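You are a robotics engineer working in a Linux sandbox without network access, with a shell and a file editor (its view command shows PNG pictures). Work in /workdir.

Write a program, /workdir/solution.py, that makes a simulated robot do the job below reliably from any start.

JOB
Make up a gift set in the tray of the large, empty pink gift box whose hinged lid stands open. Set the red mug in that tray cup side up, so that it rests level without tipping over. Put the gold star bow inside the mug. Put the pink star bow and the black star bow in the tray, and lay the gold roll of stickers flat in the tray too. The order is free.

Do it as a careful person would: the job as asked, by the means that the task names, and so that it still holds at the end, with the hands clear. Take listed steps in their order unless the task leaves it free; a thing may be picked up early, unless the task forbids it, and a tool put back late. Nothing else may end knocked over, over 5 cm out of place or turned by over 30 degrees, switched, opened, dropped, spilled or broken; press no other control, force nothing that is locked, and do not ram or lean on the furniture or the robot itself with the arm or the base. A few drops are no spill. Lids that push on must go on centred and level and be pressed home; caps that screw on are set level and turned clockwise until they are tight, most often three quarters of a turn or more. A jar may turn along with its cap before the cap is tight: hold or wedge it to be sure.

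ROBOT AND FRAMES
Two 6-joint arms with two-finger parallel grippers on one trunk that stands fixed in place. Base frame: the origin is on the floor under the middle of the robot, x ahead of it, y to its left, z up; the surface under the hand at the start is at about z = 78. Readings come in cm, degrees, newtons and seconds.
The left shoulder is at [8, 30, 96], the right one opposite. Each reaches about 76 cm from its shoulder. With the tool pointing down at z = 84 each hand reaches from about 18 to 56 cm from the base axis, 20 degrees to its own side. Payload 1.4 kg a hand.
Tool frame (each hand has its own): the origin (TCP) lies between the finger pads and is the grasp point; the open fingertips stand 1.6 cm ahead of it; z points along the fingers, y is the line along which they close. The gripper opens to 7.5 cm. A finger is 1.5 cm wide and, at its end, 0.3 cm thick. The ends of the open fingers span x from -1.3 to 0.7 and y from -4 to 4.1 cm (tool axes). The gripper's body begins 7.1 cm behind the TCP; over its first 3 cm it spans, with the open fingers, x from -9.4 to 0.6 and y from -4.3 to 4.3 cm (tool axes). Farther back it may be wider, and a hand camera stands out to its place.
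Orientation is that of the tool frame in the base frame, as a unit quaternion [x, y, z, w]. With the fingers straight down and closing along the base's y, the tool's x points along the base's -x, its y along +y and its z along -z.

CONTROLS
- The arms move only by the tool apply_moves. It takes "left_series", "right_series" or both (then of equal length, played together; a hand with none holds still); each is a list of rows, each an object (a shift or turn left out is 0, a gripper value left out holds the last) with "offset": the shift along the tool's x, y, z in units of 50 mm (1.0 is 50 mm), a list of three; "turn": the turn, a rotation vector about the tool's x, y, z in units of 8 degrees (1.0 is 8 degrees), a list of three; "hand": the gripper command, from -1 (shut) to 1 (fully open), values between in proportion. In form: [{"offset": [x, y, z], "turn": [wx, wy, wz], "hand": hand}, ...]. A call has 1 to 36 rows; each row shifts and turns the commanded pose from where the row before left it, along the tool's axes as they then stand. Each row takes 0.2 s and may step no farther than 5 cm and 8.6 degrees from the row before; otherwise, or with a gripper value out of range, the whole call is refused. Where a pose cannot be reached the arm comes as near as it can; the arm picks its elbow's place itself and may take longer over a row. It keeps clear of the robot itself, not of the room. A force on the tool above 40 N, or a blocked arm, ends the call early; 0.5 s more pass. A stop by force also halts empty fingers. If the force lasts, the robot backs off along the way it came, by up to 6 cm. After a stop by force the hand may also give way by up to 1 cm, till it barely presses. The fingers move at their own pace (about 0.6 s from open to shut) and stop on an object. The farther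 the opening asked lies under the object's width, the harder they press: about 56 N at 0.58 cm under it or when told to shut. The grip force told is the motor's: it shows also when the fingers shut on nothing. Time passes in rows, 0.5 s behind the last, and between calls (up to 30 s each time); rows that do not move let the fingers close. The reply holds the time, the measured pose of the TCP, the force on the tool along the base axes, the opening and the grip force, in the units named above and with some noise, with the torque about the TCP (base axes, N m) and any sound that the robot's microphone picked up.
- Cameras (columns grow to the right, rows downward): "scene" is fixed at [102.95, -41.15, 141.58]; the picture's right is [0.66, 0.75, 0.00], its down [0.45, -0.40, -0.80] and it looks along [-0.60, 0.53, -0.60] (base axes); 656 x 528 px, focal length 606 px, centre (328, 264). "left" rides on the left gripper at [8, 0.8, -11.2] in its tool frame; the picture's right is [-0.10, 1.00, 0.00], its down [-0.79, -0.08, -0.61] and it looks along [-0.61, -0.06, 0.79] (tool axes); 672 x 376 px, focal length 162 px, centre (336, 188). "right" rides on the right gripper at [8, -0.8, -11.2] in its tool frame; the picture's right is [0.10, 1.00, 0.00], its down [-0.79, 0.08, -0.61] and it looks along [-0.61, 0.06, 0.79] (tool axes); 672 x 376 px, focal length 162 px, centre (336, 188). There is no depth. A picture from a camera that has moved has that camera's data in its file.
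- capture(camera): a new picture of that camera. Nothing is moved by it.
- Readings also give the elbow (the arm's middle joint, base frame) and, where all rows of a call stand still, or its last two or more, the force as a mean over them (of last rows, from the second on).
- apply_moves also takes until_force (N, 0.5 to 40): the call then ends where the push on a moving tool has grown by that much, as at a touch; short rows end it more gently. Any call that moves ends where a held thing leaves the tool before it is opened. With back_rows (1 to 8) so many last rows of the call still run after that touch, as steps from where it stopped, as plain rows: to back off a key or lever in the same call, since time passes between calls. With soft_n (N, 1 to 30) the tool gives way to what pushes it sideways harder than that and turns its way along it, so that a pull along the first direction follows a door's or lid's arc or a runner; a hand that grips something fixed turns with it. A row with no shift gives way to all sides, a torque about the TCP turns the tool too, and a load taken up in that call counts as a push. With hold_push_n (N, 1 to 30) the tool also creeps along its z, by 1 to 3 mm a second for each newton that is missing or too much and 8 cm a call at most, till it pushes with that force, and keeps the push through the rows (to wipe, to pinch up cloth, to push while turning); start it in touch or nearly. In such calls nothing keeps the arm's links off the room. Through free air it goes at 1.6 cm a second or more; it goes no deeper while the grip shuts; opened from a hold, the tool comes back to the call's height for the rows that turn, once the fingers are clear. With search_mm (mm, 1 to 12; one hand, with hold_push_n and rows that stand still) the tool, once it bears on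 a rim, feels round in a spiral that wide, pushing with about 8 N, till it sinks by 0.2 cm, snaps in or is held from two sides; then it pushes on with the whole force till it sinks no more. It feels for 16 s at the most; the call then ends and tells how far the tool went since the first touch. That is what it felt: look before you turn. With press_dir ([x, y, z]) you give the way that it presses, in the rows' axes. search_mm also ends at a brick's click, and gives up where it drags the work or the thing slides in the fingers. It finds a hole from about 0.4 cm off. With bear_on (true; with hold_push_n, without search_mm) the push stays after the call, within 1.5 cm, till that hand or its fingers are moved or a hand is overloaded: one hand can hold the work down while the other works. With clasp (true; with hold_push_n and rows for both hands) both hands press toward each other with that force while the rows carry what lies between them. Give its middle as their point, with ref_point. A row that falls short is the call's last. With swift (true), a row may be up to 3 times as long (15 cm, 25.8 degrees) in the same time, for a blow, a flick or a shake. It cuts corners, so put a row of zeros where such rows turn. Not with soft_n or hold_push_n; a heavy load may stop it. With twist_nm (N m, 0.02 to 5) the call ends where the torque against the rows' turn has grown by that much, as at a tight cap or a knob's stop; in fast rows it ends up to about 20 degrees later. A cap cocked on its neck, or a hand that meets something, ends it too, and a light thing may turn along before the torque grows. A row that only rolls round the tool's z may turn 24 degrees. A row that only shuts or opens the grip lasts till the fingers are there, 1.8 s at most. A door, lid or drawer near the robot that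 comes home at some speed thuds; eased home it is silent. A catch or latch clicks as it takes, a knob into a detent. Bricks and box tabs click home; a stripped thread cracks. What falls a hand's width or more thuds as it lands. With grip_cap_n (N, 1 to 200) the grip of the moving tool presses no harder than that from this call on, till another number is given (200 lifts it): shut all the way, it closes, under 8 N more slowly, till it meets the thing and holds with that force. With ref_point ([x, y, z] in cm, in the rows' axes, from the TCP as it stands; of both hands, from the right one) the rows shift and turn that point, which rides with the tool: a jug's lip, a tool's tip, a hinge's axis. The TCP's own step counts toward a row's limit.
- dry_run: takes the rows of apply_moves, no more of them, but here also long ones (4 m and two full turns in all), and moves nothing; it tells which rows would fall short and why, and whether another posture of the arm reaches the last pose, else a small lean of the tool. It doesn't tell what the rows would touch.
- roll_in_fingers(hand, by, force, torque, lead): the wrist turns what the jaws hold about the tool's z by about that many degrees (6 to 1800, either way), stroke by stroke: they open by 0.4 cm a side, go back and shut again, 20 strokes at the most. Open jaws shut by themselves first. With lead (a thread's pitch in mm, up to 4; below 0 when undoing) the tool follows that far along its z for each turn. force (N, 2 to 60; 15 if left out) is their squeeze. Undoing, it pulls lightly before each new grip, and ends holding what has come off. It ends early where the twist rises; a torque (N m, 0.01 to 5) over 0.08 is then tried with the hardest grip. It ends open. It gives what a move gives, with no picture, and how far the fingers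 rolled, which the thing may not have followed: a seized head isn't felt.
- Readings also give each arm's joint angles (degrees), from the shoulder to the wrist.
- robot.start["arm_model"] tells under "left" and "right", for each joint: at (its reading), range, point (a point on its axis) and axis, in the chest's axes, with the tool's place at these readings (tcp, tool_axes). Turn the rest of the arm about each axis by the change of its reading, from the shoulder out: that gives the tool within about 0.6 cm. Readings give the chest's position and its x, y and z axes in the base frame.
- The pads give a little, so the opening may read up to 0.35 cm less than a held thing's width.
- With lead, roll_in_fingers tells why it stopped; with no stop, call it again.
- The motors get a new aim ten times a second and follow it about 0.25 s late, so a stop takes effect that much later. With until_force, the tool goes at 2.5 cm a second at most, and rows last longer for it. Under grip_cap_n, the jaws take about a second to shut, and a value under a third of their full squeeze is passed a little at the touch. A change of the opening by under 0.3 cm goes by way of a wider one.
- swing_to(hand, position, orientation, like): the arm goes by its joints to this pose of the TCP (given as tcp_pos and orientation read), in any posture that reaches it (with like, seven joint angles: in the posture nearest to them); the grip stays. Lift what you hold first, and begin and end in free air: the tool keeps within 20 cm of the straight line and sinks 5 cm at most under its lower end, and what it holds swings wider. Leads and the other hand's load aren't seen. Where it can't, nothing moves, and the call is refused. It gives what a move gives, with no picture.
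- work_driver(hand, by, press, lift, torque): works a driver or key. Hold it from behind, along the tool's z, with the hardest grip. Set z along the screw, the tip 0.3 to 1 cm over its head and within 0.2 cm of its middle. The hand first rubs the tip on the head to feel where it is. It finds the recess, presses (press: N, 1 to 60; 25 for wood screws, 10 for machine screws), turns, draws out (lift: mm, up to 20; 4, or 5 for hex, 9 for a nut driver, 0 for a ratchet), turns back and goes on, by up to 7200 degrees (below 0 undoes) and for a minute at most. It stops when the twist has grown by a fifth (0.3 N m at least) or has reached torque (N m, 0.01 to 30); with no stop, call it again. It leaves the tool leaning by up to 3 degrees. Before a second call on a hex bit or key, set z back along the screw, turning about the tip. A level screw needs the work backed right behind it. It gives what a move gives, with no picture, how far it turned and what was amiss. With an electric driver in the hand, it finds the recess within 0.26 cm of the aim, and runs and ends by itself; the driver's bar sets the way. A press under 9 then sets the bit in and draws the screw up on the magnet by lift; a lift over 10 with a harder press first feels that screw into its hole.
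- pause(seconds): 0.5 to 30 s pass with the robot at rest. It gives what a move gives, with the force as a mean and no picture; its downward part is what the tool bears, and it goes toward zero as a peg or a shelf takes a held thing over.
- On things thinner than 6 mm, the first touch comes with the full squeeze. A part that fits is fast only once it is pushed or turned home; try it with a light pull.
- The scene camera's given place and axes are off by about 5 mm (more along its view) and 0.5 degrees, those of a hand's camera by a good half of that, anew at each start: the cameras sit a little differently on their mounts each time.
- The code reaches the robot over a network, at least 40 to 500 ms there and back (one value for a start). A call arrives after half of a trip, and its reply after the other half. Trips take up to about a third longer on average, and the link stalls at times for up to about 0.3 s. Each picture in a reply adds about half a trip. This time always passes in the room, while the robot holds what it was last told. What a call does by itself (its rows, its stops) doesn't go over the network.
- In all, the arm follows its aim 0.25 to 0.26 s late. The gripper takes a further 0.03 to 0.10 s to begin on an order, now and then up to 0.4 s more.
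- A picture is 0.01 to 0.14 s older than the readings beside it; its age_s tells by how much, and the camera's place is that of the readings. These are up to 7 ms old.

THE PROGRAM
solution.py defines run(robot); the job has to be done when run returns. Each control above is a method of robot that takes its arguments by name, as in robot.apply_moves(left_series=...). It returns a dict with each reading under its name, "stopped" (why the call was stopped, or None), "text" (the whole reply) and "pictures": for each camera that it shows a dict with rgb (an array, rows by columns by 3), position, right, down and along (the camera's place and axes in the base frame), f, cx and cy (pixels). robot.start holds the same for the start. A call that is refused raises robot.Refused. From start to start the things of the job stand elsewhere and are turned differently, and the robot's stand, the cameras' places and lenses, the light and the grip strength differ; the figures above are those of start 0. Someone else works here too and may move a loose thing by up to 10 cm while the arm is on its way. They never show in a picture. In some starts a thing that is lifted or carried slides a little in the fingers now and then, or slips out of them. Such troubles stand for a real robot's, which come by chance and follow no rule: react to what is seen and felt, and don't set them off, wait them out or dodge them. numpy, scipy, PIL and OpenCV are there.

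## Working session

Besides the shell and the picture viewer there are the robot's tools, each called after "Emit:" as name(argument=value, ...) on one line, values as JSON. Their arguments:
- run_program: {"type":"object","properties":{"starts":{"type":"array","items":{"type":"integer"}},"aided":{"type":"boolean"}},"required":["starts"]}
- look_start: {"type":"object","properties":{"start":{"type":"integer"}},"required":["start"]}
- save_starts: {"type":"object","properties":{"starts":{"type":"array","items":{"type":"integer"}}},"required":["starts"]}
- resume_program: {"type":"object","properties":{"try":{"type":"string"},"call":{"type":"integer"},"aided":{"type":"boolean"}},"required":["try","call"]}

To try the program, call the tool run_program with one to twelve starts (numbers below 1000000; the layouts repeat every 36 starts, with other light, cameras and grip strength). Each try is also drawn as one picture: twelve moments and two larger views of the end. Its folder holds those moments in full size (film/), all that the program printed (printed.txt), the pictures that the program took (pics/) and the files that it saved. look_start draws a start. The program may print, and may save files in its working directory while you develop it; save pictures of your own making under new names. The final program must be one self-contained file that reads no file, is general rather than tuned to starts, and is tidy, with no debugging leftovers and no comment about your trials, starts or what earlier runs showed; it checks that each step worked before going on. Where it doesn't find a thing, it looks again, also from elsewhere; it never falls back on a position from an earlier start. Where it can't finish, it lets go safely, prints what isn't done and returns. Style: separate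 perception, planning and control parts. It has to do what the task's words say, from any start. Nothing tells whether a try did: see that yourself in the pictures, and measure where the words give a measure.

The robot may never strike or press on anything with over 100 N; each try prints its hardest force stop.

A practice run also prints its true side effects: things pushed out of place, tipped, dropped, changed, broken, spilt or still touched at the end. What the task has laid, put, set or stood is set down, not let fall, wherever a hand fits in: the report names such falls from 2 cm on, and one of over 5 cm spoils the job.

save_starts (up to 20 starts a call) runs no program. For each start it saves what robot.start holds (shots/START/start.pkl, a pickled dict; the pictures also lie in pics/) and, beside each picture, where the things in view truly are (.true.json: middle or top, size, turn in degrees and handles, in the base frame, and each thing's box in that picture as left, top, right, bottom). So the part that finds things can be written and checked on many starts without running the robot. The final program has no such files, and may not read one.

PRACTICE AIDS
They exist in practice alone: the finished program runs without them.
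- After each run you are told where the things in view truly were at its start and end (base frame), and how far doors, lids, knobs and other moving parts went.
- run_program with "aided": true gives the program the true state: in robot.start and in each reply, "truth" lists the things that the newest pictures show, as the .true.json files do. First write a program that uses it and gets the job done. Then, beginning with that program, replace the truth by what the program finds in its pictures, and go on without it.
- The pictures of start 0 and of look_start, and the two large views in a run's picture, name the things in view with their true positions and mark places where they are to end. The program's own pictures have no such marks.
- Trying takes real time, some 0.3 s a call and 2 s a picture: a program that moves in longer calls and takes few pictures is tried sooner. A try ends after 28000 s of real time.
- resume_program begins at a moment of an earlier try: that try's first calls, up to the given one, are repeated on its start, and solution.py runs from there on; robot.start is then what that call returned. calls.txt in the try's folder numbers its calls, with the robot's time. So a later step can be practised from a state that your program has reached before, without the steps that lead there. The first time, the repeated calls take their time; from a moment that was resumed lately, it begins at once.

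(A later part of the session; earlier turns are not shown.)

```bash
cd /workdir && cat src/p4_control.py src/p5_job.py src/dev.py
```

```text
# ======================================================================================
# Control
# ======================================================================================

ROW_SHIFT, ROW_TURN, ROWS_PER_CALL = 5.0, 8.0, 36   # the units and the limit of apply_moves
FREE_PACE, LADEN_PACE, FINE_PACE = 4.0, 2.5, 1.2    # cm a row
TURN_PACE = 6.5                                     # degrees a row
BLOCKED_LAG = 1.25


class Setback(Exception):
    """A step did not go as planned."""


class Arm:
    """Moves one hand to true poses, as far as its calibration knows them."""

    def __init__(self, robot, side):
        self.robot, self.side = robot, side
        self._take(robot.start)
        self.command = self.read
        self.told_mount = self.read.inverse() @ camera_pose(robot.start["pictures"][side])
        self.calibration = Calibration(side, self.told_mount)
        self.mount_fitted = False

    @property
    def pose(self):
        return self.calibration.true(self.read)

    def holds(self, name):
        low, high = HANDLING[name].widths
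        return low < self.opening < high and self.squeeze > 4.0

    def view(self, picture=None):
        """What the hand's camera sees, with the gripper masked."""
        view = View(picture or self.robot.capture(camera=self.side)["pictures"][self.side])
        self.read = view.eye @ self.told_mount.inverse()
        if not self.mount_fitted and self.opening > FULL_OPENING - 0.2:
            mount = fit_mount(view, self.read, self.opening)
            if mount is not None:
                self.calibration.mount, self.mount_fitted = mount, True
        view.eye = self.pose @ self.calibration.mount
        view.block_gripper(self.pose, self.opening, 2 if self.mount_fitted else 6)
        return view

    def follow(self, path, pace):
        """Runs along a dense path."""
        path = self.calibration.read(path)
        corners = [self.command]
        for k in range(len(path.p)):
            if k == len(path.p) - 1 or self._steps(corners[-1], path[k + 1], pace) > 1:
                corners.append(path[k])
        self._run(corners[1:], pace)

    def go(self, target, pace=LADEN_PACE):
        self._run([self.calibration.read(target)], pace)

    def settle(self, target, tolerance=0.15):
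        """Takes out what friction and sag leave between the hand and a pose close by."""
        for _ in range(4):
            error = target.p - self.pose.p
            if length(error * (1.0, 1.0, 0.3)) < tolerance:
                return
            self._nudge(target, error * (1.0, 1.0, 0.5))

    def lower(self, target):
        """Goes down to a pose in short steps, stopping where it meets something; tells the height left."""
        for _ in range(12):
            error = target.p - self.pose.p
            if error[2] > -0.12 or self.read.p[2] - self.command.p[2] > BLOCKED_LAG:
                break
            sideways = np.where(np.abs(error[:2]) > 0.08, 0.7 * error[:2], 0.0)
            self._nudge(target, np.r_[sideways, max(error[2], -1.0)])
        return self.pose.p[2] - target.p[2]

    def open(self, width):
        self._call([{"hand": 2 * width / FULL_OPENING - 1}], grip_cap_n=200)

    def shut(self, force):
        self._call([{"hand": -1.0}], grip_cap_n=force)
        for _ in range(3):
            before = self.opening
            self._call([{}])
            if abs(self.opening - before) < 0.08:
                return

    def _nudge(self, target, shift):
        self._run([Pose(self.command.p + shift, self.calibration.read(target).R)], FINE_PACE)

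    @staticmethod
    def _steps(first, last, pace):
        return max(length(last.p - first.p) / pace, length(to_vector(first.R.T @ last.R)) / TURN_PACE)

    def _within_reach(self, pose):
        for _ in range(2):
            joints, spare = inverse_kinematics(self.side, pose)
            pose = pose.shifted(heading(joints[0]) * min(spare - 0.1, 0.0))
        return pose

    def _run(self, corners, pace):
        rows, ends, last = [], [], self.command
        for corner in map(self._within_reach, corners):
            count = max(int(np.ceil(self._steps(last, corner, pace) - 0.05)), 1)
            shift, spin = (corner.p - last.p) / count, to_vector(last.R.T @ corner.R) / count
            for _ in range(count):
                rows.append({"offset": (shift @ last.R / ROW_SHIFT).tolist(), "turn": (spin / ROW_TURN).tolist()})
                last = Pose(last.p + shift, last.R @ from_vector(spin))
                ends.append(last)
        for first in range(0, len(rows), ROWS_PER_CALL):
            self.command = ends[min(first + ROWS_PER_CALL, len(rows)) - 1]
            self._call(rows[first:first + ROWS_PER_CALL])

    def _call(self, rows, **options):
        try:
            reply = self.robot.apply_moves(**{f"{self.side}_series": rows}, **options)
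        except self.robot.Refused as refusal:
            self.command = self.read
            raise Setback(f"the {self.side} arm refused a move: {refusal}") from None
        self._take(reply)
        if reply["stopped"] or length(self.read.p - self.command.p) > 3.0 or any("out of reach" in key for key in reply):
            self.command = self.read
        if reply["stopped"]:
            raise Setback(f"the {self.side} arm was stopped: {reply['stopped']}")

    def _take(self, reply):
        side = self.side
        self.read = Pose(np.array(reply[f"{side}_tcp_pos"], float),
                         Rotation.from_quat(reply[f"{side}_orientation"]).as_matrix())
        self.opening, self.squeeze = reply[f"{side}_grip_width"], reply[f"{side}_grasp_force"]


# ======================================================================================
# The job
# ======================================================================================

MOST_MOVES = 30


class Job:
    def __init__(self, robot):
        self.robot = robot
        self.world = World()
        self.arms = {side: Arm(robot, side) for side in SIDES}
        self.grip = None

    def run(self):
        self.prepare()
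        for _ in range(MOST_MOVES):
            if not self.world.undone():
                break
            names = [name for name in self.world.undone() if name in self.world.things]
            move = plan_move(self.world, [arm.calibration for arm in self.arms.values()], names)
            if move is None:
                break
            arm = self.arms[move.side]
            try:
                self.make_way(arm)
                self.pick(arm, move)
                self.set_down(arm, move.goal, move.spot)
            except Setback as setback:
                print("Setback:", setback)
                self.recover(arm)
            self.look_from_afar()
        for arm in self.arms.values():
            self.park(arm)
        self.look_from_afar()
        print("Not done:", self.world.undone())

    # ---- Looking ---------------------------------------------------------------------

    def prepare(self):
        pictures = self.robot.start["pictures"]
        self.look_from_afar(pictures["scene"])
        for side, arm in self.arms.items():
            self.look(arm, pictures[side])
        for side, arm in self.arms.items():
            for swing, yaw in ((0.0, 0.0), (-20.0, 35.0), (20.0, -35.0)):
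                if arm.calibration.known and arm.mount_fitted:
                    break
                self.make_way(arm)
                swing = np.clip(bearing(self.world.box.p - SWING_AXIS[side]), -35.0, 35.0) + swing
                self.travel(arm, Pose(at_height(SWING_AXIS[side] + 42.0 * heading(swing), 96.0), tool_axes(swing + yaw, 35.0)))
                self.look(arm)

    def look_from_afar(self, picture=None):
        view = View(picture or self.robot.capture(camera="scene")["pictures"]["scene"])
        for side, arm in self.arms.items():
            view.block_arm(side, arm.pose, arm.opening)
        self.world.locate_box(view)
        if self.world.box is not None:
            self.world.observe(view, from_hand=False)

    def look(self, arm, picture=None):
        """Looks with a hand's camera; tells whether the box was seen where it is known to be."""
        view = arm.view(picture)
        if self.grip is not None:
            self.grip.pose = held_pose(view, self.grip.name, arm.pose, self.grip.pose)
        sure = calibrate(view, self.world.box, arm.calibration, arm.read)
        if arm.calibration.known:
            self.world.observe(view, from_hand=True)
        return sure

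    # ---- Moving ----------------------------------------------------------------------

    def travel(self, arm, goal):
        spheres = gripper_spheres(arm.opening)
        if self.grip is not None:
            spheres = np.vstack([spheres, self.grip.spheres()])
        path = plan_travel(self.world, arm.calibration, arm.pose, goal, spheres)
        if path is None:
            raise Setback(f"no free way for the {arm.side} hand")
        arm.follow(path, FREE_PACE if self.grip is None else LADEN_PACE)

    def park(self, arm, swing=45.0):
        goal = parking_pose(arm.side, swing)
        if length(goal.p - arm.pose.p) > 5.0:
            self.travel(arm, goal)

    def make_way(self, arm):
        for other in self.arms.values():
            if other is not arm:
                self.park(other)

    def pick(self, arm, move):
        world, name, handling = self.world, move.name, HANDLING[move.name]
        planned = world.things[name].p

        def grasp():
            if name not in world.things or apart(world.things[name].p, planned) > 2.5:
                raise Setback(f"the {name} is not where it was")
            return grasp_pose(name, world.things[name].p, move.axes, move.rim)

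        arm.open(handling.approach)
        top = above(world, arm.side, name, grasp(), planned)
        self.travel(arm, top)
        self.look(arm)
        arm.go(hover(name, grasp()))
        for _ in range(3):
            self.look(arm)
            off = apart(grasp().p, arm.pose.p)
            arm.settle(hover(name, grasp()))
            if off < 0.7:
                break
        if arm.lower(grasp()) > 0.7:
            raise Setback(f"the fingers met something over the {name}")
        arm.shut(handling.force)
        if not arm.holds(name):
            raise Setback(f"the fingers did not get the {name}")
        held = arm.pose.inverse() @ world.things.pop(name)
        held.p[1] = -move.rim * (KINDS[MUG].radius - MUG_WALL / 2)
        self.grip, world.held = Grip(name, held, move.rim, arm.opening), name
        arm.go(hover(name, arm.pose), FINE_PACE)
        arm.go(above(world, arm.side, name, grasp_pose(name, planned, move.axes, move.rim), planned))
        self.check_grip(arm)

    def check_grip(self, arm):
        if not arm.holds(self.grip.name):
            raise Setback(f"the {self.grip.name} slipped out")

    def set_down(self, arm, goal, spot):
        world, grip = self.world, self.grip
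        name = grip.name

        def landing():
            self.check_grip(arm)
            if goal == MUG and MUG not in world.things:
                raise Setback("the mug is not where it was")
            found = plan_landing(world, arm.calibration, grip, arm.pose, goal, spot)
            if found is None:
                raise Setback(f"no place for the {name}")
            return found

        if name == MUG:
            self.look(arm)
        spot, pose = landing()
        for _ in range(3):
            top = above(world, arm.side, name, pose, spot)
            self.travel(arm, top)
            self.look(arm)
            spot, pose = landing()
            if apart(above(world, arm.side, name, pose, spot).p, arm.pose.p) < 1.5:
                break
        arm.go(pose.shifted(2.0 * UP))
        self.look(arm)
        spot = goal_spots(world, name, goal)[0] if goal == MUG and MUG in world.things else spot
        pose = setting_pose(world, grip, spot, pose.R)
        arm.settle(pose.shifted(2.0 * UP), 0.15 if goal == MUG else 0.3)
        self.check_grip(arm)
        arm.lower(pose.shifted(-UP * (0.5 if name == MUG else 0.0)))
        placed = arm.pose @ grip.pose
        arm.open(HANDLING[name].release)
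        self.grip = world.held = None
        if goal == MUG:
            world.bow_in_mug = True
        else:
            world.things[name] = Pose(world.on_ground(placed.p), turn(2, bearing(placed.R[:, 0])))
        arm.go(hover(name, arm.pose), FINE_PACE)
        arm.go(top)
        self.look(arm)
        if goal == MUG:
            point = world.things[MUG].p + UP * 2.0
            pose = plan_viewpoint(world, arm.calibration, point, 20.0)
            if pose is not None:
                self.travel(arm, pose)
                self.look(arm)

    def recover(self, arm):
        if self.grip is not None and arm.holds(self.grip.name):
            self.set_down(arm, TABLE, None)
            return
        self.grip = self.world.held = None
        if arm.squeeze > 4.0:
            arm.open(min(arm.opening + 2.0, FULL_OPENING))
        arm.go(Pose(at_height(arm.pose.p, max(arm.pose.p[2], TRAVEL_Z)), arm.pose.R))


def run(robot):
    Job(robot).run()


# ---------------- development logging (not part of the final program) ----------------
import builtins, pickle, time, traceback
np.set_printoptions(suppress=True, linewidth=220, precision=2)
_log = None
_truth = {}
def log(*a): builtins.print(*a, file=_log, flush=True)
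def print(*a): builtins.print(*a); log('PRINT', *a)
class _Robot:
    def __init__(s, r): s.r = r; s.start = r.start; s.Refused = r.Refused; s.n = 0; s.t = 0; s.truth = r.start.get('truth'); s.last = r.start
    def apply_moves(s, **k):
        s.n += 1; r = s.r.apply_moves(**k); s.t = r.get('t'); s.last = r; return r
    def pause(s, **k):
        s.n += 1; r = s.r.pause(**k); s.t = r.get('t'); s.last = r; return r
    def capture(s, **k):
        s.n += 1; r = s.r.capture(**k); s.truth = r.get('truth'); return r
    def __getattr__(s, k): return getattr(s.r, k)
def _wrap(cls, name, before=None, after=None):
    f = getattr(cls, name)
    def g(self, *a, **k):
        x = before(self, *a, **k) if before else None
        try: r = f(self, *a, **k)
        except Setback:
            if after and name == '_call': after(self, None, x, *a, **k)
            raise
        if after: after(self, r, x, *a, **k)
        return r
    setattr(cls, name, g)
def _called(arm, r, x, rows, **k):
    R = arm.robot.last; side = arm.side
    extra = [key for key in R if 'reach' in key or 'sound' in key or 'heard' in key]
    log(f"  [{arm.robot.n}] t{arm.robot.t} {side[0]} rows {len(rows)} at {arm.pose.p} {tool_angles(arm.pose.R).round()} lag {arm.read.p - x} F {np.round(R[side + '_ft_force'])} w {arm.opening} g {arm.squeeze}", R['stopped'] or '', *[(e, R[e]) for e in extra])
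_wrap(Arm, '_call', lambda arm, *a, **k: arm.command.p.copy(), _called)
def _state(job): return pickle.dumps(dict(box=None if job.world.box is None else vars(job.world.box), things={k: vars(v) for k, v in job.world.things.items()},
    handle=job.world.handle, held=job.world.held, bow_in_mug=job.world.bow_in_mug, grip=job.grip and vars(job.grip.pose),
    arms={s: dict(read=vars(a.read), opening=a.opening, told=vars(a.told_mount), mount=vars(a.calibration.mount), fitted=a.mount_fitted, twist=a.calibration.twist, shift=a.calibration.shift, known=a.calibration.known) for s, a in job.arms.items()}))
_states = []
def _looked(job, r, x, arm=None, *a, **k):
    side = arm.side if isinstance(arm, Arm) else 'scene'
    T = job.robot.truth
    _states.append((job.robot.n, side, x, _state(job), T)); pickle.dump(_states, open('states.pkl', 'wb'))
    W = job.world; o = f"LOOK [{job.robot.n}] {side} {r}"
    if side != 'scene': o += f" twist {arm.calibration.twist.round(1)} shift {arm.calibration.shift}"
    if job.grip: o += f" grip {job.grip.pose.p} up {(arm.pose.R @ job.grip.pose.R[:, 2]) if side != 'scene' else ''}"
    o += ' | ' + ' '.join(f"{n[:6]}{p.p[:2].round(1)}" for n, p in W.things.items()) + f" h{len(W.handle_bearings())}"
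    log(o)
    if T and W.box is not None:
        b = [t for t in T if t['name'] == 'large magnetic gift box']
        if b: _truth['box'] = Pose(at_height(np.array(b[0]['centre']), 78.0), turn(2, b[0]['yaw'] + 90))
        X = W.box @ _truth['box'].inverse() if 'box' in _truth else Pose(np.zeros(3), np.eye(3))
        o = '     truth'
        for t in T:
            if t['name'] in ('mug', 'star bow', 'seal sticker roll'):
                c = np.array(t['centre'], float)
                if t['name'] == 'mug': c -= 1.9 * heading(t['yaw'])
                c = X.outward(c); o += f" {t['name'][:4]}{c.round(1)}" + (f"tilt{t.get('tilt')}" if t.get('tilt') else '')
                if side != 'scene' and length(c - arm.pose.p) < 9: o += f"<tool {arm.pose.inward(c).round(1)}>"
        log(o)
_wrap(Job, 'look', lambda job, *a, **k: _state(job), _looked)
_wrap(Job, 'look_from_afar', lambda job, *a, **k: _state(job), _looked)
_wrap(Job, 'pick', lambda job, arm, m: log(f"PICK {m.name} {m.side} {tool_angles(m.axes).round()} rim {m.rim} -> {m.goal} {m.spot} cost {m.cost:.1f}"))
_wrap(Job, 'set_down', lambda job, arm, goal, spot: log(f"SET {goal} {spot}"))
_run = run
def run(robot):
    global _log
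    _log = open('log.txt', 'w'); t0 = time.process_time()
    try: _run(_Robot(robot))
    except Exception:
        log(traceback.format_exc()); builtins.print(traceback.format_exc()[-600:])
    log('cpu', time.process_time() - t0)
```

```bash
cd /workdir && cat src/p2a_perception.py
```

```text
# ======================================================================================
# Perception
# ======================================================================================

WORK_AREA = (np.arange(10.0, 95.0), np.arange(-80.0, 75.0))
FAR = 500.0
CUBE = grid((-1, 1), (-1, 1), (-1, 1))
BALL = np.vstack([CUBE / np.sqrt(3), np.eye(3), -np.eye(3)]) * 1.1


def blur(image, sigma):
    return cv2.GaussianBlur(image, (0, 0), sigma)


def corner_strength(image):
    """The slope in the direction where there is least of it: high in crumpled ribbon, low along edges."""
    across, down = cv2.Sobel(image, -1, 1, 0) / 8, cv2.Sobel(image, -1, 0, 1) / 8
    a, b, c = (blur(product, 2.0) for product in (across * across, across * down, down * down))
    return np.sqrt(np.maximum((a + c) / 2 - np.hypot((a - c) / 2, b), 0.0))


def camera_pose(picture):
    axes = np.column_stack([picture["right"], picture["down"], picture["along"]])
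    return Pose(np.array(picture["position"], float), Rotation.from_matrix(axes).as_matrix())


class View:
    """A picture, balanced on the table's colour, and the camera that took it."""

    def __init__(self, picture):
        self.eye = camera_pose(picture)
        self.focal = float(picture["f"])
        self.middle = np.array([picture["cx"], picture["cy"]], float) - 0.5
        rgb = blur(np.asarray(picture["rgb"], np.float32), 0.6) + 4.0
        self.size = np.array(rgb.shape[1::-1])
        self.blocked = np.zeros(rgb.shape[:2], np.float32)     # by the robot's hands and arms
        self.screen = np.full(rgb.shape[:2], FAR, np.float32)  # level distance to the first known body

        red, green, blue = np.moveaxis(np.float32(rgb / self._table_colour(rgb)), -1, 0)
        self.light = green
        self.redness, self.yellowness = np.log(red / green), np.log(green / blue)
        self.ruffled = ramp(corner_strength(np.log(green)), 0.02, 0.05)
        lit = ramp(red, 0.12, 0.2)
        scarlet = ramp(self.redness - 0.5 * np.abs(self.yellowness), 0.22, 0.4) * lit
        golden = ramp(self.yellowness, 0.12, 0.28) * ramp(self.redness - self.yellowness, 0.1, -0.03) * lit
        rose = ramp(self.redness, 0.04, 0.11) * ramp(self.redness - self.yellowness, 0.0, 0.04) * (1 - scarlet) * lit
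        # How much each pixel looks like a part of each thing.
        self.member = {
            MUG: scarlet * ramp(self.yellowness, -0.02, 0.05),
            ROLL: golden,
            GOLD_BOW: blur(golden, 0.8) * self.ruffled,
            PINK_BOW: blur(rose, 0.8) * self.ruffled,
            BLACK_BOW: ramp(np.maximum(red, green), 0.62, 0.42) * (1 - blur(np.maximum(golden, rose), 1.5)) * self.ruffled,
        }
        vivid = cv2.dilate(np.maximum(ramp(self.redness, 0.4, 0.6), ramp(self.yellowness, 0.25, 0.5)), np.ones((3, 3)))
        self.rosy = np.clip(self.redness, -0.05, 0.3) * ramp(red, 0.3, 0.45) * (1 - vivid)
        # Maps that are linear in the colour, so that a step in them lies on the true edge.
        self.tone = {
            MUG: red - 1.4 * green,
            ROLL: green - 1.3 * blue,
            BOX: (np.clip(red - green - 0.5 * np.maximum(green - blue - 0.15, 0), -0.05, 0.35)
                  * (1 - cv2.dilate(ramp(self.redness, 0.45, 0.65) * lit, np.ones((5, 5))))),
        }

    def _table_colour(self, rgb):
        pixels, seen = self.project(at_height(grid(*WORK_AREA), TABLE_Z))
        colours = rgb[tuple(np.rint(pixels[seen]).astype(int).T[::-1])] if seen.sum() > 50 else rgb.reshape(-1, 3)
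        cast = np.log(colours[:, 0] / colours[:, 1])
        plain = colours.max(1) < 1.3 * colours.min(1)
        plain &= colours[:, 1] > 0.55 * np.percentile(colours[:, 1], 90)
        if plain.sum() < 20:
            return np.median(colours, 0)
        return np.median(colours[plain & (cast <= np.percentile(cast[plain], 50))], 0)

    def project(self, points):
        """Pixels of points, and whether they lie in the picture."""
        local = self.eye.inward(points)
        pixels = self.middle + self.focal * local[..., :2] / np.maximum(local[..., 2:], 0.5)
        return pixels, (local[..., 2] > 1.0) & self.holds(pixels)

    def holds(self, pixels):
        return ((pixels >= 1) & (pixels <= self.size - 2)).all(-1)

    def rays(self, pixels):
        return at_height((pixels - self.middle) / self.focal, 1.0) @ self.eye.R.T

    @staticmethod
    def sample(image, pixels):
        flat = np.asarray(pixels, np.float32).reshape(-1, 2)
        padded = np.resize(flat, (len(flat) // 1024 + 1, 1024, 2))
        values = cv2.remap(image, padded, None, cv2.INTER_LINEAR, borderMode=cv2.BORDER_REPLICATE)
        return values.ravel()[:len(flat)].reshape(np.shape(pixels)[:-1])

    def clear(self, pixels):
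        return self.holds(pixels) & (self.sample(self.blocked, pixels) < 0.2)

    def paint(self, mask, corners, grow=0):
        """Marks the picture of a convex body in a mask."""
        if self.eye.inward(corners)[:, 2].min() > 0.7:
            hull = cv2.convexHull(np.rint(self.project(corners)[0]).astype(np.int32))
            cv2.fillConvexPoly(mask, hull, 1.0)
            if grow:
                cv2.polylines(mask, [hull], True, 1.0, 2 * grow)

    def block_gripper(self, tool, opening, grow):
        for sign in (1, -1):
            corners = finger_corners(opening, sign)
            for k in range(len(corners) - 1):
                self.paint(self.blocked, tool.outward(corners[k:k + 2].reshape(-1, 3)), grow)
        self.paint(self.blocked, tool.outward(grid(*GRIPPER_BODY.T)), grow)
        self.paint(self.blocked, tool.outward(grid((-7.3, -1.5), (-2.9, 2.9), (-15, -9))), grow)

    def screen_slabs(self, slabs):
        rays = self.rays(grid(*(np.arange(0.5, size, 2) for size in self.size[::-1]))[:, ::-1])
        depth = np.minimum(np.min([slab_depth(self.eye.p, rays, frame, half) for frame, half in slabs], 0), FAR)
        distance = np.where(self.eye.p[2] + depth * rays[:, 2] > TABLE_Z, depth * length(rays[:, :2]), FAR)
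        distance = cv2.resize(np.float32(distance).reshape(self.size[::-1] // 2), tuple(self.size),
                              interpolation=cv2.INTER_NEAREST)
        self.screen = np.minimum(self.screen, cv2.erode(distance, np.ones((5, 5))))

    def screen_body(self, corners):
        mask = np.zeros_like(self.screen)
        self.paint(mask, corners, 2)
        self.screen = np.minimum(self.screen, np.where(mask > 0, np.float32(apart(corners, self.eye.p).min()), FAR))

    def toward(self, point):
        """This view, with all that stands in front of the point blocked."""
        view = copy(self)
        view.blocked = np.maximum(self.blocked, self.screen < apart(point, self.eye.p))
        return view

    def block_arm(self, side, tool, opening):
        self.block_gripper(tool, opening, 6)
        shoulder, elbow, pitch, wrist = arm_points(side, inverse_kinematics(side, tool)[0])
        hand = gripper_spheres(opening)
        spheres = np.vstack([chain(shoulder, elbow, 5.0, 3), chain(elbow, pitch, 5.0, 3), chain(pitch, wrist, 7.0, 3),
                             np.column_stack([tool.outward(hand[:, :3]), hand[:, 3] + 0.1 * length(hand[:, :3])])])
        for sphere in spheres:
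            self.paint(self.blocked, sphere[:3] + sphere[3] * BALL)


# ---- Fitting outlines ----------------------------------------------------------------

@dataclass
class Fit:
    """A rigid motion that lays a model on its picture."""
    pivot: np.ndarray
    motion: np.ndarray          # rotation vector about the pivot, then shift
    share: float = 0.0          # of the outline that met an edge
    count: int = 0
    spread: np.ndarray = None   # standard deviation of each part of the motion

    def transform(self):
        rotation = from_vector(self.motion[:3])
        return Pose(self.pivot + self.motion[3:] - rotation @ self.pivot, rotation)

    def apply(self, points):
        return moved(points, self.pivot, self.motion)

    def place(self, pose):
        return self.transform() @ pose


def moved(points, pivot, motion):
    return Pose(pivot + motion[..., 3:], from_vector(motion[..., :3])).outward(points - pivot)


def search_outline(view, tone, points, normals, pivot, sigma, step):
    """The motion, of about the size `sigma`, that puts the outline on steps in `tone`."""
    random = np.random.default_rng(0)
    kept = np.zeros((1, 6))
    keep = np.unique(np.linspace(0, len(points) - 1, 120).astype(int))
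    points, normals = points[keep], normals[keep]
    for scatter, reach in ((1.0, 7.0), (0.4, 5.0), (0.2, 3.0), (0.08, 2.0)):
        soft = blur(tone, reach / 3)
        motions = kept[random.integers(len(kept), size=1200)] + scatter * sigma * random.normal(size=(1200, 6))
        motions = np.vstack([kept, motions])
        pixels, seen = view.project(moved(points, pivot, motions))
        rise = view.sample(soft, pixels - reach * normals) - view.sample(soft, pixels + reach * normals)
        score = (np.clip(rise / step, -0.5, 1.0) * (seen & view.clear(pixels))).mean(1)
        score -= 0.004 * ((motions / sigma) ** 2).sum(1)
        kept = motions[np.argsort(-score)[:12]]
    return kept[0]


def find_edges(view, tone, pixels, normals, reach, step):
    """For each outline pixel, how far along its normal the tone falls, and whether it does."""
    offsets = np.arange(-reach - 2, reach + 2.1, 0.5)
    line = pixels[:, None] + offsets[:, None] * normals[:, None]
    profile = view.sample(tone, line)
    fall = -gaussian_filter1d(profile, 1.6, axis=1, order=1, mode="nearest")
    best = 4 + np.argmax((fall * (1 - 0.4 * (offsets / reach) ** 2))[:, 4:-4], 1)
    rows = np.arange(len(pixels))
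    before, peak, after = (fall[rows, best + k] for k in (-1, 0, 1))
    shift = np.clip(0.5 * (before - after) / np.minimum(before - 2 * peak + after, -1e-9), -1, 1)
    height = profile[rows, best - 4] - profile[rows, best + 4]
    free = view.clear(line[rows, best - 3]) & view.clear(line[rows, best + 3])
    return offsets[best] + 0.5 * shift, free & (height > 0.4 * step)


def fit_outline(view, tone, outline, pivot, sigma, step, search=True):
    """Lays a model's outline on the edges in `tone`, which is higher inside by about `step`.

    `outline(motion)` gives points of the unmoved model that bound the moved model's picture,
    and the outward normals there in the picture. `sigma` tells how large the motion may be.
    """
    sigma = np.asarray(sigma, float)
    fit = Fit(np.asarray(pivot, float), np.zeros(6), spread=sigma)
    for reach in ((0, 5, 3, 2.5) if search else (5, 3, 2.5)):
        points, normals = outline(fit.motion)
        pixels, seen = view.project(fit.apply(points))
        seen &= view.clear(pixels)
        if seen.sum() < 10:
            return Fit(fit.pivot, np.zeros(6), spread=sigma)
        points, normals, pixels = points[seen], normals[seen], pixels[seen]
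        if reach == 0:
            fit.motion = search_outline(view, tone, points, normals, fit.pivot, sigma, step)
            continue
        offsets, found = find_edges(view, tone, pixels, normals, reach, step)
        goal = (pixels * normals).sum(1) + offsets
        noise = max(1.0, np.sqrt(found.sum() / 40))
        for tolerance in (reach, reach / 2, 1.0, 0.8):
            probes = fit.motion + np.vstack([np.zeros(6), 0.01 * np.eye(6)])
            across = (view.project(moved(points, fit.pivot, probes))[0] * normals).sum(-1)
            slope, miss = (across[1:] - across[0]).T / 0.01, goal - across[0]
            weight = found / (1 + (miss / tolerance) ** 2) ** 2 / (0.5 * noise) ** 2
            normal = slope.T @ (weight[:, None] * slope) + np.diag(sigma ** -2.0)
            fit.motion = fit.motion + np.linalg.solve(normal, slope.T @ (weight * miss) - fit.motion / sigma ** 2)
        met = found & (np.abs(miss) < 1.3)
        fit.share, fit.count = met.mean(), int(met.sum())
        fit.spread = np.sqrt(np.diag(np.linalg.inv(normal)))
    return fit


def edge_normals(view, points, tangents):
    """Pixels of points on edges, and unit normals to those edges in the picture."""
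    pixels = view.project(points)[0]
    along = view.project(points + 0.05 * tangents)[0] - pixels
    return pixels, along[:, ::-1] * [1, -1] / np.maximum(length(along), 1e-9)[:, None]


# ---- The box -------------------------------------------------------------------------

def slab_edges():
    points, tangents = [], []
    for frame, half in BOX_SLABS:
        for axis in range(3):
            if half[axis] > 1:
                ticks = [(-h, h) for h in half]
                ticks[axis] = np.arange(-half[axis] + 0.5, half[axis], 0.8)
                edge = frame.outward(grid(*ticks))
                points.append(edge)
                tangents.append(np.broadcast_to(frame.R[:, axis], edge.shape))
    return np.vstack(points), np.vstack(tangents)


BOX_EDGES, BOX_TANGENTS = slab_edges()


def box_depth(box, origin, rays):
    """How many ray lengths away each ray meets the box's walls or lid (infinite if it does not)."""
    return np.min([slab_depth(origin, rays, box @ frame, half) for frame, half in BOX_SLABS], 0)


def fit_box(view, box, pivot, sigma):
    """Lays the pink walls and lid on the picture."""
    edges = BOX_EDGES.copy()
    within = (np.abs(edges[:, :2]) < BOX_HALF - BOX_WALL / 2).all(1)
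    edges[within, 2] = np.maximum(edges[within, 2], TRAY_LINING)
    edges = box.outward(edges)

    def outline(motion):
        there = Pose(moved(box.p, pivot, motion), from_vector(motion[:3]) @ box.R)
        pixels, normals = edge_normals(view, there.outward(BOX_EDGES), BOX_TANGENTS @ there.R.T)
        probes = pixels + np.array([-2.5, -0.05, 0.05, 2.5])[:, None, None] * normals
        covered = np.isfinite(box_depth(there, view.eye.p, view.rays(probes))).T
        forward, backward = (covered == [1, 1, 0, 0]).all(1), (covered == [0, 0, 1, 1]).all(1)
        keep = forward | backward
        return edges[keep], np.where(forward[:, None], normals, -normals)[keep]

    return fit_outline(view, view.tone[BOX], outline, pivot, sigma, 0.08)


def settle_box(view, box):
    """The box's pose after fitting it on the table, and the fit."""
    fit = fit_box(view, box, box.p, (0.4, 0.4, 2.0, 1.5, 1.5, 0.5))
    middle = fit.apply(box.p)
    middle = view.eye.p + (middle - view.eye.p) * (view.eye.p[2] - TABLE_Z) / (view.eye.p[2] - middle[2])
    return Pose(middle, turn(2, bearing(box.R[:, 0]) + fit.motion[2])), fit


def find_box(view):
    """Looks all over the table for the open tray's four walls."""
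    xs, ys = (np.arange(axis[0], axis[-1] + 20, 0.5) for axis in WORK_AREA)
    spots = grid(xs, ys).reshape(len(xs), len(ys), 2)
    evidence = np.zeros(spots.shape[:2], np.float32)
    for wall_z, beyond_z in ((BOX_HEIGHT - 1.5, BOX_HEIGHT + 1.5), (1.5, -1.5)):
        wall, seen = view.project(at_height(spots, TABLE_Z + wall_z))
        beyond = view.project(at_height(spots, TABLE_Z + beyond_z))[0]
        rise = view.sample(view.rosy, wall) - view.sample(view.rosy, beyond)
        evidence += np.clip(rise / 0.08, -1, 1) * (seen & view.clear(wall) & view.clear(beyond))
    peaks = []
    for yaw in np.arange(0.0, 180.0, 3.0):
        stencil = np.zeros((95, 95), np.float32)
        corners = at_height(BOX_HALF * np.array([[1, 1], [1, -1], [-1, -1], [-1, 1]]), 0) @ turn(2, yaw).T
        cv2.polylines(stencil, [np.rint(47 + 2 * corners[:, 1::-1]).astype(np.int32)], True, 1.0)
        score = cv2.filter2D(evidence, -1, stencil / stencil.sum(), borderType=cv2.BORDER_CONSTANT)
        peaks.append((score.max(), yaw, spots.reshape(-1, 2)[score.argmax()]))
    best = None
    for _, yaw, spot in sorted(peaks, key=lambda peak: -peak[0])[:2]:
        for flip in (0.0, 180.0):
            box, fit = settle_box(view, Pose(at_height(spot, TABLE_Z), turn(2, yaw + flip)))
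            if fit.share > 0.45 and fit.count > 60 and (best is None or fit.share > best[1].share):
                best = box, fit
    return best and best[0]
```

```bash
cd /workdir && cat src/p2b_things.py src/p2c_world.py
```

```text
# ---- The robot's hands ---------------------------------------------------------------

# The edges that bound a finger as its camera sees it (y from the pad): ends, points to use, way outward.
FINGER_OUTLINE = [((0.7, 0.22, 1.2), (0.7, 0.67, -1.1), 7, (0, 1, 0)),
                  ((0.7, 0.78, -1.6), (0.7, 2.15, -4.8), 9, (0, 1, 0)),
                  ((-1.5, 0.17, 1.0), (-4.5, 0.36, -2.2), 10, (0, -1, 0)),
                  ((0.52, 0.12, 1.54), (0.52, 0.18, 1.54), 2, (1, 0, 1))]


@dataclass
class Calibration:
    """How one hand and its camera truly lie, compared with what the motors read."""
    side: str
    mount: Pose = None                                              # the camera in the tool frame
    twist: np.ndarray = field(default_factory=lambda: np.zeros(3))  # of the wrist's pitch, lean and roll
    shift: np.ndarray = field(default_factory=lambda: np.zeros(3))
    known: bool = False

    def _error(self, pose):
        joints = inverse_kinematics(self.side, pose)[0]
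        return wrist_axes(joints + np.r_[0, 0, 0, self.twist]) @ np.swapaxes(wrist_axes(joints), -1, -2)

    def true(self, read):
        return Pose(read.p + self.shift, self._error(read) @ read.R)

    def read(self, true):
        return Pose(true.p - self.shift, np.swapaxes(self._error(true), -1, -2) @ true.R)

    def learn(self, read, true):
        joints = inverse_kinematics(self.side, read)[0]
        wrist = Rotation.from_matrix(turn(2, -joints[0]) @ true.R @ FINGERS_DOWN).as_euler("YXZ", degrees=True)
        self.twist = wrap(wrist - [joints[1:4].sum() - 180.0, joints[4], joints[5]])
        self.shift = true.p - read.p
        self.known = True


def fit_mount(view, tool, opening):
    """The hand camera's pose in the tool frame, from where it sees the fingers (None if it cannot tell)."""
    points, tangents, outward = [], [], []
    for first, last, count, way in FINGER_OUTLINE:
        for mirror in (np.array([1, 1, 1]), np.array([1, -1, 1])):
            points.append((np.linspace(first, last, count) + (0, opening / 2, 0)) * mirror)
            tangents += [unit(np.subtract(last, first)) * mirror] * count
            outward += [way * mirror] * count
    points = tool.outward(np.vstack(points))
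    pixels, normals = edge_normals(view, points, np.array(tangents) @ tool.R.T)
    beyond = view.project(points + 0.1 * np.array(outward) @ tool.R.T)[0] - pixels
    normals *= np.sign((normals * beyond).sum(1))[:, None]
    darkness = np.clip(-np.log(view.light), 0.0, 1.3)
    fit = fit_outline(view, darkness, lambda motion: (points, normals), view.eye.p, np.full(6, 0.3), 0.6)
    return fit.place(tool).inverse() @ view.eye if fit.share > 0.72 else None


def calibrate(view, box, calibration, read):
    """Corrects the hand's pose by where its camera sees the box; tells whether that could be done."""
    tool = calibration.true(read)
    sigma = (1.0, 1.0, 1.0, 0.5, 0.5, 0.4) if calibration.known else (3.0, 3.0, 3.0, 1.0, 1.0, 0.6)
    fit = fit_box(view, box, tool.p, sigma)
    if fit.share < 0.65 or fit.count < 70:
        return False
    calibration.learn(read, fit.transform().inverse() @ tool)
    view.eye = calibration.true(read) @ calibration.mount
    return True


# ---- Round things --------------------------------------------------------------------

RIM = heading(np.arange(0.0, 360.0, 5.0))
SIGHT_ANGLES = np.radians(np.arange(0.0, 360.0, 20.0))


def body_points(name):
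    """Points on a thing's surface, in its own frame (from the middle of its foot), ring by ring."""
    kind = KINDS[name]
    heights = np.linspace(0.4, kind.height, 19) if name == MUG else np.linspace(0.0, kind.height, 7)
    return np.vstack([at_height(kind.radius * RIM, z) for z in heights])


def handle_points(bearings):
    """Points along the mug's handle, for handles that point to these bearings."""
    return heading(bearings)[..., None, :] * HANDLE[:, :1] + HANDLE[:, 1:] * UP


def silhouettes(view, name, feet):
    """Pixels of the middles of things that stand on `feet`, and the ways from there to their outlines."""
    kind = KINDS[name]
    middles = feet + UP * kind.height / 2
    sight = unit(middles - view.eye.p)
    across = unit(np.cross(sight, UP))
    normals = (np.cos(SIGHT_ANGLES)[:, None] * np.cross(across, sight)[:, None]
               + np.sin(SIGHT_ANGLES)[:, None] * across[:, None])
    half = np.array([kind.radius, kind.radius, kind.height / 2])
    if name in BOWS:
        outline = half * unit(normals * half)
    else:
        outline = half * at_height(unit(normals[..., :2]), 2 * ramp(normals[..., 2], -0.2, 0.2) - 1)
    pixels = view.project(middles)[0][:, None]
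    return pixels, view.project(middles[:, None] + outline)[0] - pixels


def likeness(view, name, feet):
    """How much the picture looks like the thing standing on each of `feet`, and how much of it would show."""
    kind = KINDS[name]

    def mean_over(image, pixels):
        seen = view.clear(pixels) & (view.sample(view.screen, pixels) > apart(feet, view.eye.p)[:, None])
        return (view.sample(image, pixels) * seen).sum(1) / np.maximum(seen.sum(1), 1), seen.mean(1)

    def top(radius):
        return view.project(feet[:, None] + at_height(radius * RIM[::6], kind.height))[0]

    middles, ways = silhouettes(view, name, feet)
    inside = middles + np.hstack([0.4 * ways[:, ::2], 0.75 * ways])
    if name == MUG:
        wall = grid(np.arange(-60, 61, 20), (1.5, 3.0, 4.5, 6.0))
        facing = heading(bearing(view.eye.p - feet)[:, None] + wall[:, 0])
        inside = view.project(feet[:, None] + at_height(kind.radius * facing, wall[:, 1]))[0]
    outside = middles + np.hstack([1.35 * ways, 1.7 * ways])
    within, shown = mean_over(view.member[name], inside)
    score = within - 2.0 * view.sample(view.member[name], outside).mean(1)
    if name == MUG:
        score -= mean_over(view.member[MUG], top(2.6))[0]
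    elif name == ROLL:
        hole = mean_over(view.light, top(0.5))[0] / np.maximum(mean_over(view.light, top(2.3))[0], 0.01)
        score *= 0.5 + 0.5 * ramp(hole, 0.85, 0.65)
    shown = np.minimum(shown, 1.5 * mean_over(view.light, outside)[1]) * (length(ways).min(1) > 2.5)
    return score * ramp(shown, 0.25, 0.6), shown


def centre_bow(view, name, foot):
    """The place near `foot` where a bow's outline best parts its colour from the ground."""
    member = view.member[name] - 0.5
    for reach in (1.2, 0.5):
        feet = foot + at_height(grid(*[np.linspace(-reach, reach, 13)] * 2), 0.0)
        middles, ways = silhouettes(view, name, feet)
        pixels = middles + np.hstack([scale * ways for scale in (0.6, 0.75, 0.9, 1.05, 1.2, 1.35)])
        signs = np.repeat([1, 1, 1, -1, -1, -1], ways.shape[1])
        score = (view.sample(member, pixels) * view.clear(pixels) * signs).mean(1)
        weight = np.exp((score - score.max()) / 0.02)
        foot = weight @ feet / weight.sum()
    return foot


def hull_outline(view, points, keep):
    """Those of a convex body's points that bound its picture, and the outward normals there."""
    pixels = view.project(points)[0]
    corners = pixels[cv2.convexHull(pixels.astype(np.float32), returnPoints=False)[:, 0]]
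    normals = unit(np.roll(corners, -1, 0) - corners)[:, ::-1] * [1, -1]
    inside = (corners * normals).sum(1) - pixels @ normals.T
    bounding = (inside.min(1) < 0.15) & keep
    return bounding, normals[inside.argmin(1)][bounding]


def fit_cylinder(view, name, pose, sigma):
    """Lays the outline of the mug or the roll on the picture."""
    own = body_points(name)
    points = pose.outward(own)
    coloured = own[:, 2] < KINDS[name].height - (1.4 if name == MUG else -1.0)

    def outline(motion):
        bounding, normals = hull_outline(view, moved(points, pose.p, motion), coloured)
        return points[bounding], normals

    return fit_outline(view, view.tone[name], outline, pose.p, sigma, 0.5)


def held_pose(view, name, tool, held):
    """Where a held thing now sits in the tool frame; it is masked in the view afterwards."""
    pose = tool @ held
    if name == MUG:
        fit = fit_cylinder(view, name, pose, (4.0, 4.0, 0.01, 0.7, 0.7, 0.5))
        if fit.share > 0.6:
            pose = fit.place(pose)
    view.paint(view.blocked, pose.outward(body_points(name)), 6)
    return tool.inverse() @ pose


def handle_evidence(view, mug):
    """For each direction of RIM in the mug's own frame, how much the picture speaks for a handle there."""
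    body = np.zeros_like(view.blocked)
    view.paint(body, mug.outward(body_points(MUG)), 2)
    pixels = view.project(mug.outward(handle_points(bearing(RIM)).reshape(-1, 3)))[0].reshape(len(RIM), -1, 2)
    red = view.sample(cv2.dilate(view.member[MUG], np.ones((2, 2))), pixels)
    return ((2 * red - 1) * view.clear(pixels) * (view.sample(body, pixels) < 0.1)).sum(1)


# ---- What is known of the table ------------------------------------------------------

TRAY, TABLE = "tray", "table"
CELL = 0.5
CELLS = at_height(grid(*(np.arange(axis[0], axis[-1], CELL) for axis in WORK_AREA)), TABLE_Z).reshape(
    len(np.arange(WORK_AREA[0][0], WORK_AREA[0][-1], CELL)), -1, 3)
CLOSE_RANGE, HAND_RANGE = 30.0, 48.0


class World:
    """The box, the things and the free table, as last seen."""

    def __init__(self):
        self.box = None
        self.things = {}                   # name: pose of the middle of its foot
        self.handle = np.zeros(len(RIM))   # evidence for the handle's direction in the mug's own frame
        self.held = None
        self.bow_in_mug = False
        self.decoys = {name: [] for name in KINDS}
        self.clutter = np.full(CELLS.shape[:2], 0.5, np.float32)

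    def in_tray(self, points, margin=0.0):
        return (np.abs(self.box.inward(points)[..., :2]) < BOX_HALF - BOX_WALL - margin).all(-1)

    def on_ground(self, points):
        return at_height(points, TABLE_Z + TRAY_FLOOR * self.in_tray(at_height(points, TABLE_Z)))

    def is_done(self, name):
        if name == GOLD_BOW:
            return self.bow_in_mug
        return name in self.things and bool(self.in_tray(self.things[name].p, KINDS[name].radius - 1.0))

    def undone(self):
        return [name for name in (GOLD_BOW, ROLL, PINK_BOW, BLACK_BOW, MUG) if not self.is_done(name)]

    def handle_bearings(self):
        """The directions, in the mug's own frame, that its handle may have."""
        best = self.handle.max()
        return bearing(RIM[self.handle >= best - 1.5 - 0.3 * max(best, 0.0)])

    def clutter_at(self, points, clutter=None):
        cells = (points[..., :2] - CELLS[0, 0, :2]) / CELL
        return View.sample(self.clutter if clutter is None else clutter, cells[..., ::-1])

    def locate_box(self, view):
        """Finds the box in the scene camera's picture, or follows it if it has been moved."""
        box = None
        if self.box is not None:
            box, fit = settle_box(view, self.box)
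            if fit.share < 0.6:
                box = None
        box = box or find_box(view)
        if box is not None and (self.box is None or length(box.outward(BOX_EDGES) - self.box.outward(BOX_EDGES)).max() > 1.2):
            self.box = box

    def observe(self, view, from_hand):
        """Takes in what a picture shows; its camera must be placed in the same frame as the box."""
        view.screen_slabs([(self.box @ frame, half) for frame, half in BOX_SLABS] + [BEAM])
        for foot, radius, top in POSTS:
            view.screen_body(np.vstack([at_height(foot + radius * RIM[::9], z) for z in (BEAM[0].p[2], top)]))
        for name in KINDS:
            if name == self.held or (name == GOLD_BOW and self.bow_in_mug):
                continue
            self._track(view, name, from_hand)
            if name in self.things:
                self._cover(view, name)
        self._map_clutter(view, from_hand)

    def _track(self, view, name, from_hand):
        feet = self.on_ground(CELLS[::2, ::2].reshape(-1, 3))
        pixels, seen = view.project(feet + UP * min(KINDS[name].height / 2, 3.0))
        seen &= view.sample(cv2.dilate(view.member[name], np.ones((7, 7))), pixels) > 0.4
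        if from_hand:
            seen &= apart(feet, view.eye.p) < HAND_RANGE
        feet = feet[seen]
        score = likeness(view, name, feet)[0] if len(feet) else np.zeros(0)
        close = from_hand & (apart(feet, view.eye.p) < CLOSE_RANGE)
        for decoy in self.decoys[name]:
            score -= 0.5 * (apart(feet, decoy) < 3.0) * ~close

        known = self.things.get(name)
        in_sight = False
        if known is not None:
            away = apart(known.p, view.eye.p)
            in_sight = (likeness(view, name, known.p[None])[1][0] > 0.8
                        and (not from_hand or away < CLOSE_RANGE) and (name != MUG or away > 7.0))
            score += np.where(apart(feet, known.p) < 2.5, 0.3, 0.0 if in_sight else -0.2)

        for _ in range(3):
            if not len(feet) or score.max() < 0.6:
                break
            best = score.argmax()
            pose = self._refine(view, name, feet[best], close[best])
            if pose is not None:
                self._note(name, pose, close[best])
                return
            score[apart(feet, feet[best]) < 3.0] = 0.0
        if in_sight and (not len(feet) or not (apart(feet, known.p) < 2.5).any()
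                         or likeness(view, name, feet[apart(feet, known.p) < 2.5])[0].max() < 0.3):
            del self.things[name]
            if from_hand:
                self.decoys[name].append(known.p)

    @staticmethod
    def _refine(view, name, foot, close):
        view = view.toward(foot)
        if name in BOWS:
            return Pose(centre_bow(view, name, foot), np.eye(3))
        fit = fit_cylinder(view, name, Pose(foot, np.eye(3)), (0.01, 0.01, 0.01, 0.8, 0.8, 0.25 if close else 0.01))
        return Pose(fit.apply(foot), np.eye(3)) if fit.share > 0.55 else None

    def _note(self, name, pose, close):
        known = self.things.get(name)
        if known is None or apart(pose.p, known.p) > 2.5:
            self.things[name] = pose
            if name == MUG:
                self.handle[:] = 0.0
        elif close:
            self.things[name] = Pose(pose.p, known.R)

    def _cover(self, view, name):
        """Hides a known thing from the search for the others."""
        pose = self.things[name]
        if name == MUG:
            self.handle = 0.8 * self.handle + handle_evidence(view.toward(pose.p), pose)
        mask = np.zeros_like(view.screen)
        view.paint(mask, pose.outward(body_points(name)), 2)
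        for other in BOWS:
            view.member[other] = view.member[other] * (1 - mask)
        view.screen_body(pose.outward(body_points(name)))

    def _map_clutter(self, view, from_hand):
        bare = (view.light > 0.5) & (np.abs(view.redness) < 0.12) & (np.abs(view.yellowness) < 0.25)
        pixels, seen = view.project(CELLS)
        away = apart(CELLS, view.eye.p)
        seen &= view.clear(pixels) & (view.sample(view.screen, pixels) > away)
        if from_hand:
            seen &= away < 2.0 * (view.eye.p[2] - TABLE_Z)
        self.clutter[seen] = view.sample(cv2.dilate(np.float32(~bare), np.ones((2, 2))), pixels)[seen]
```

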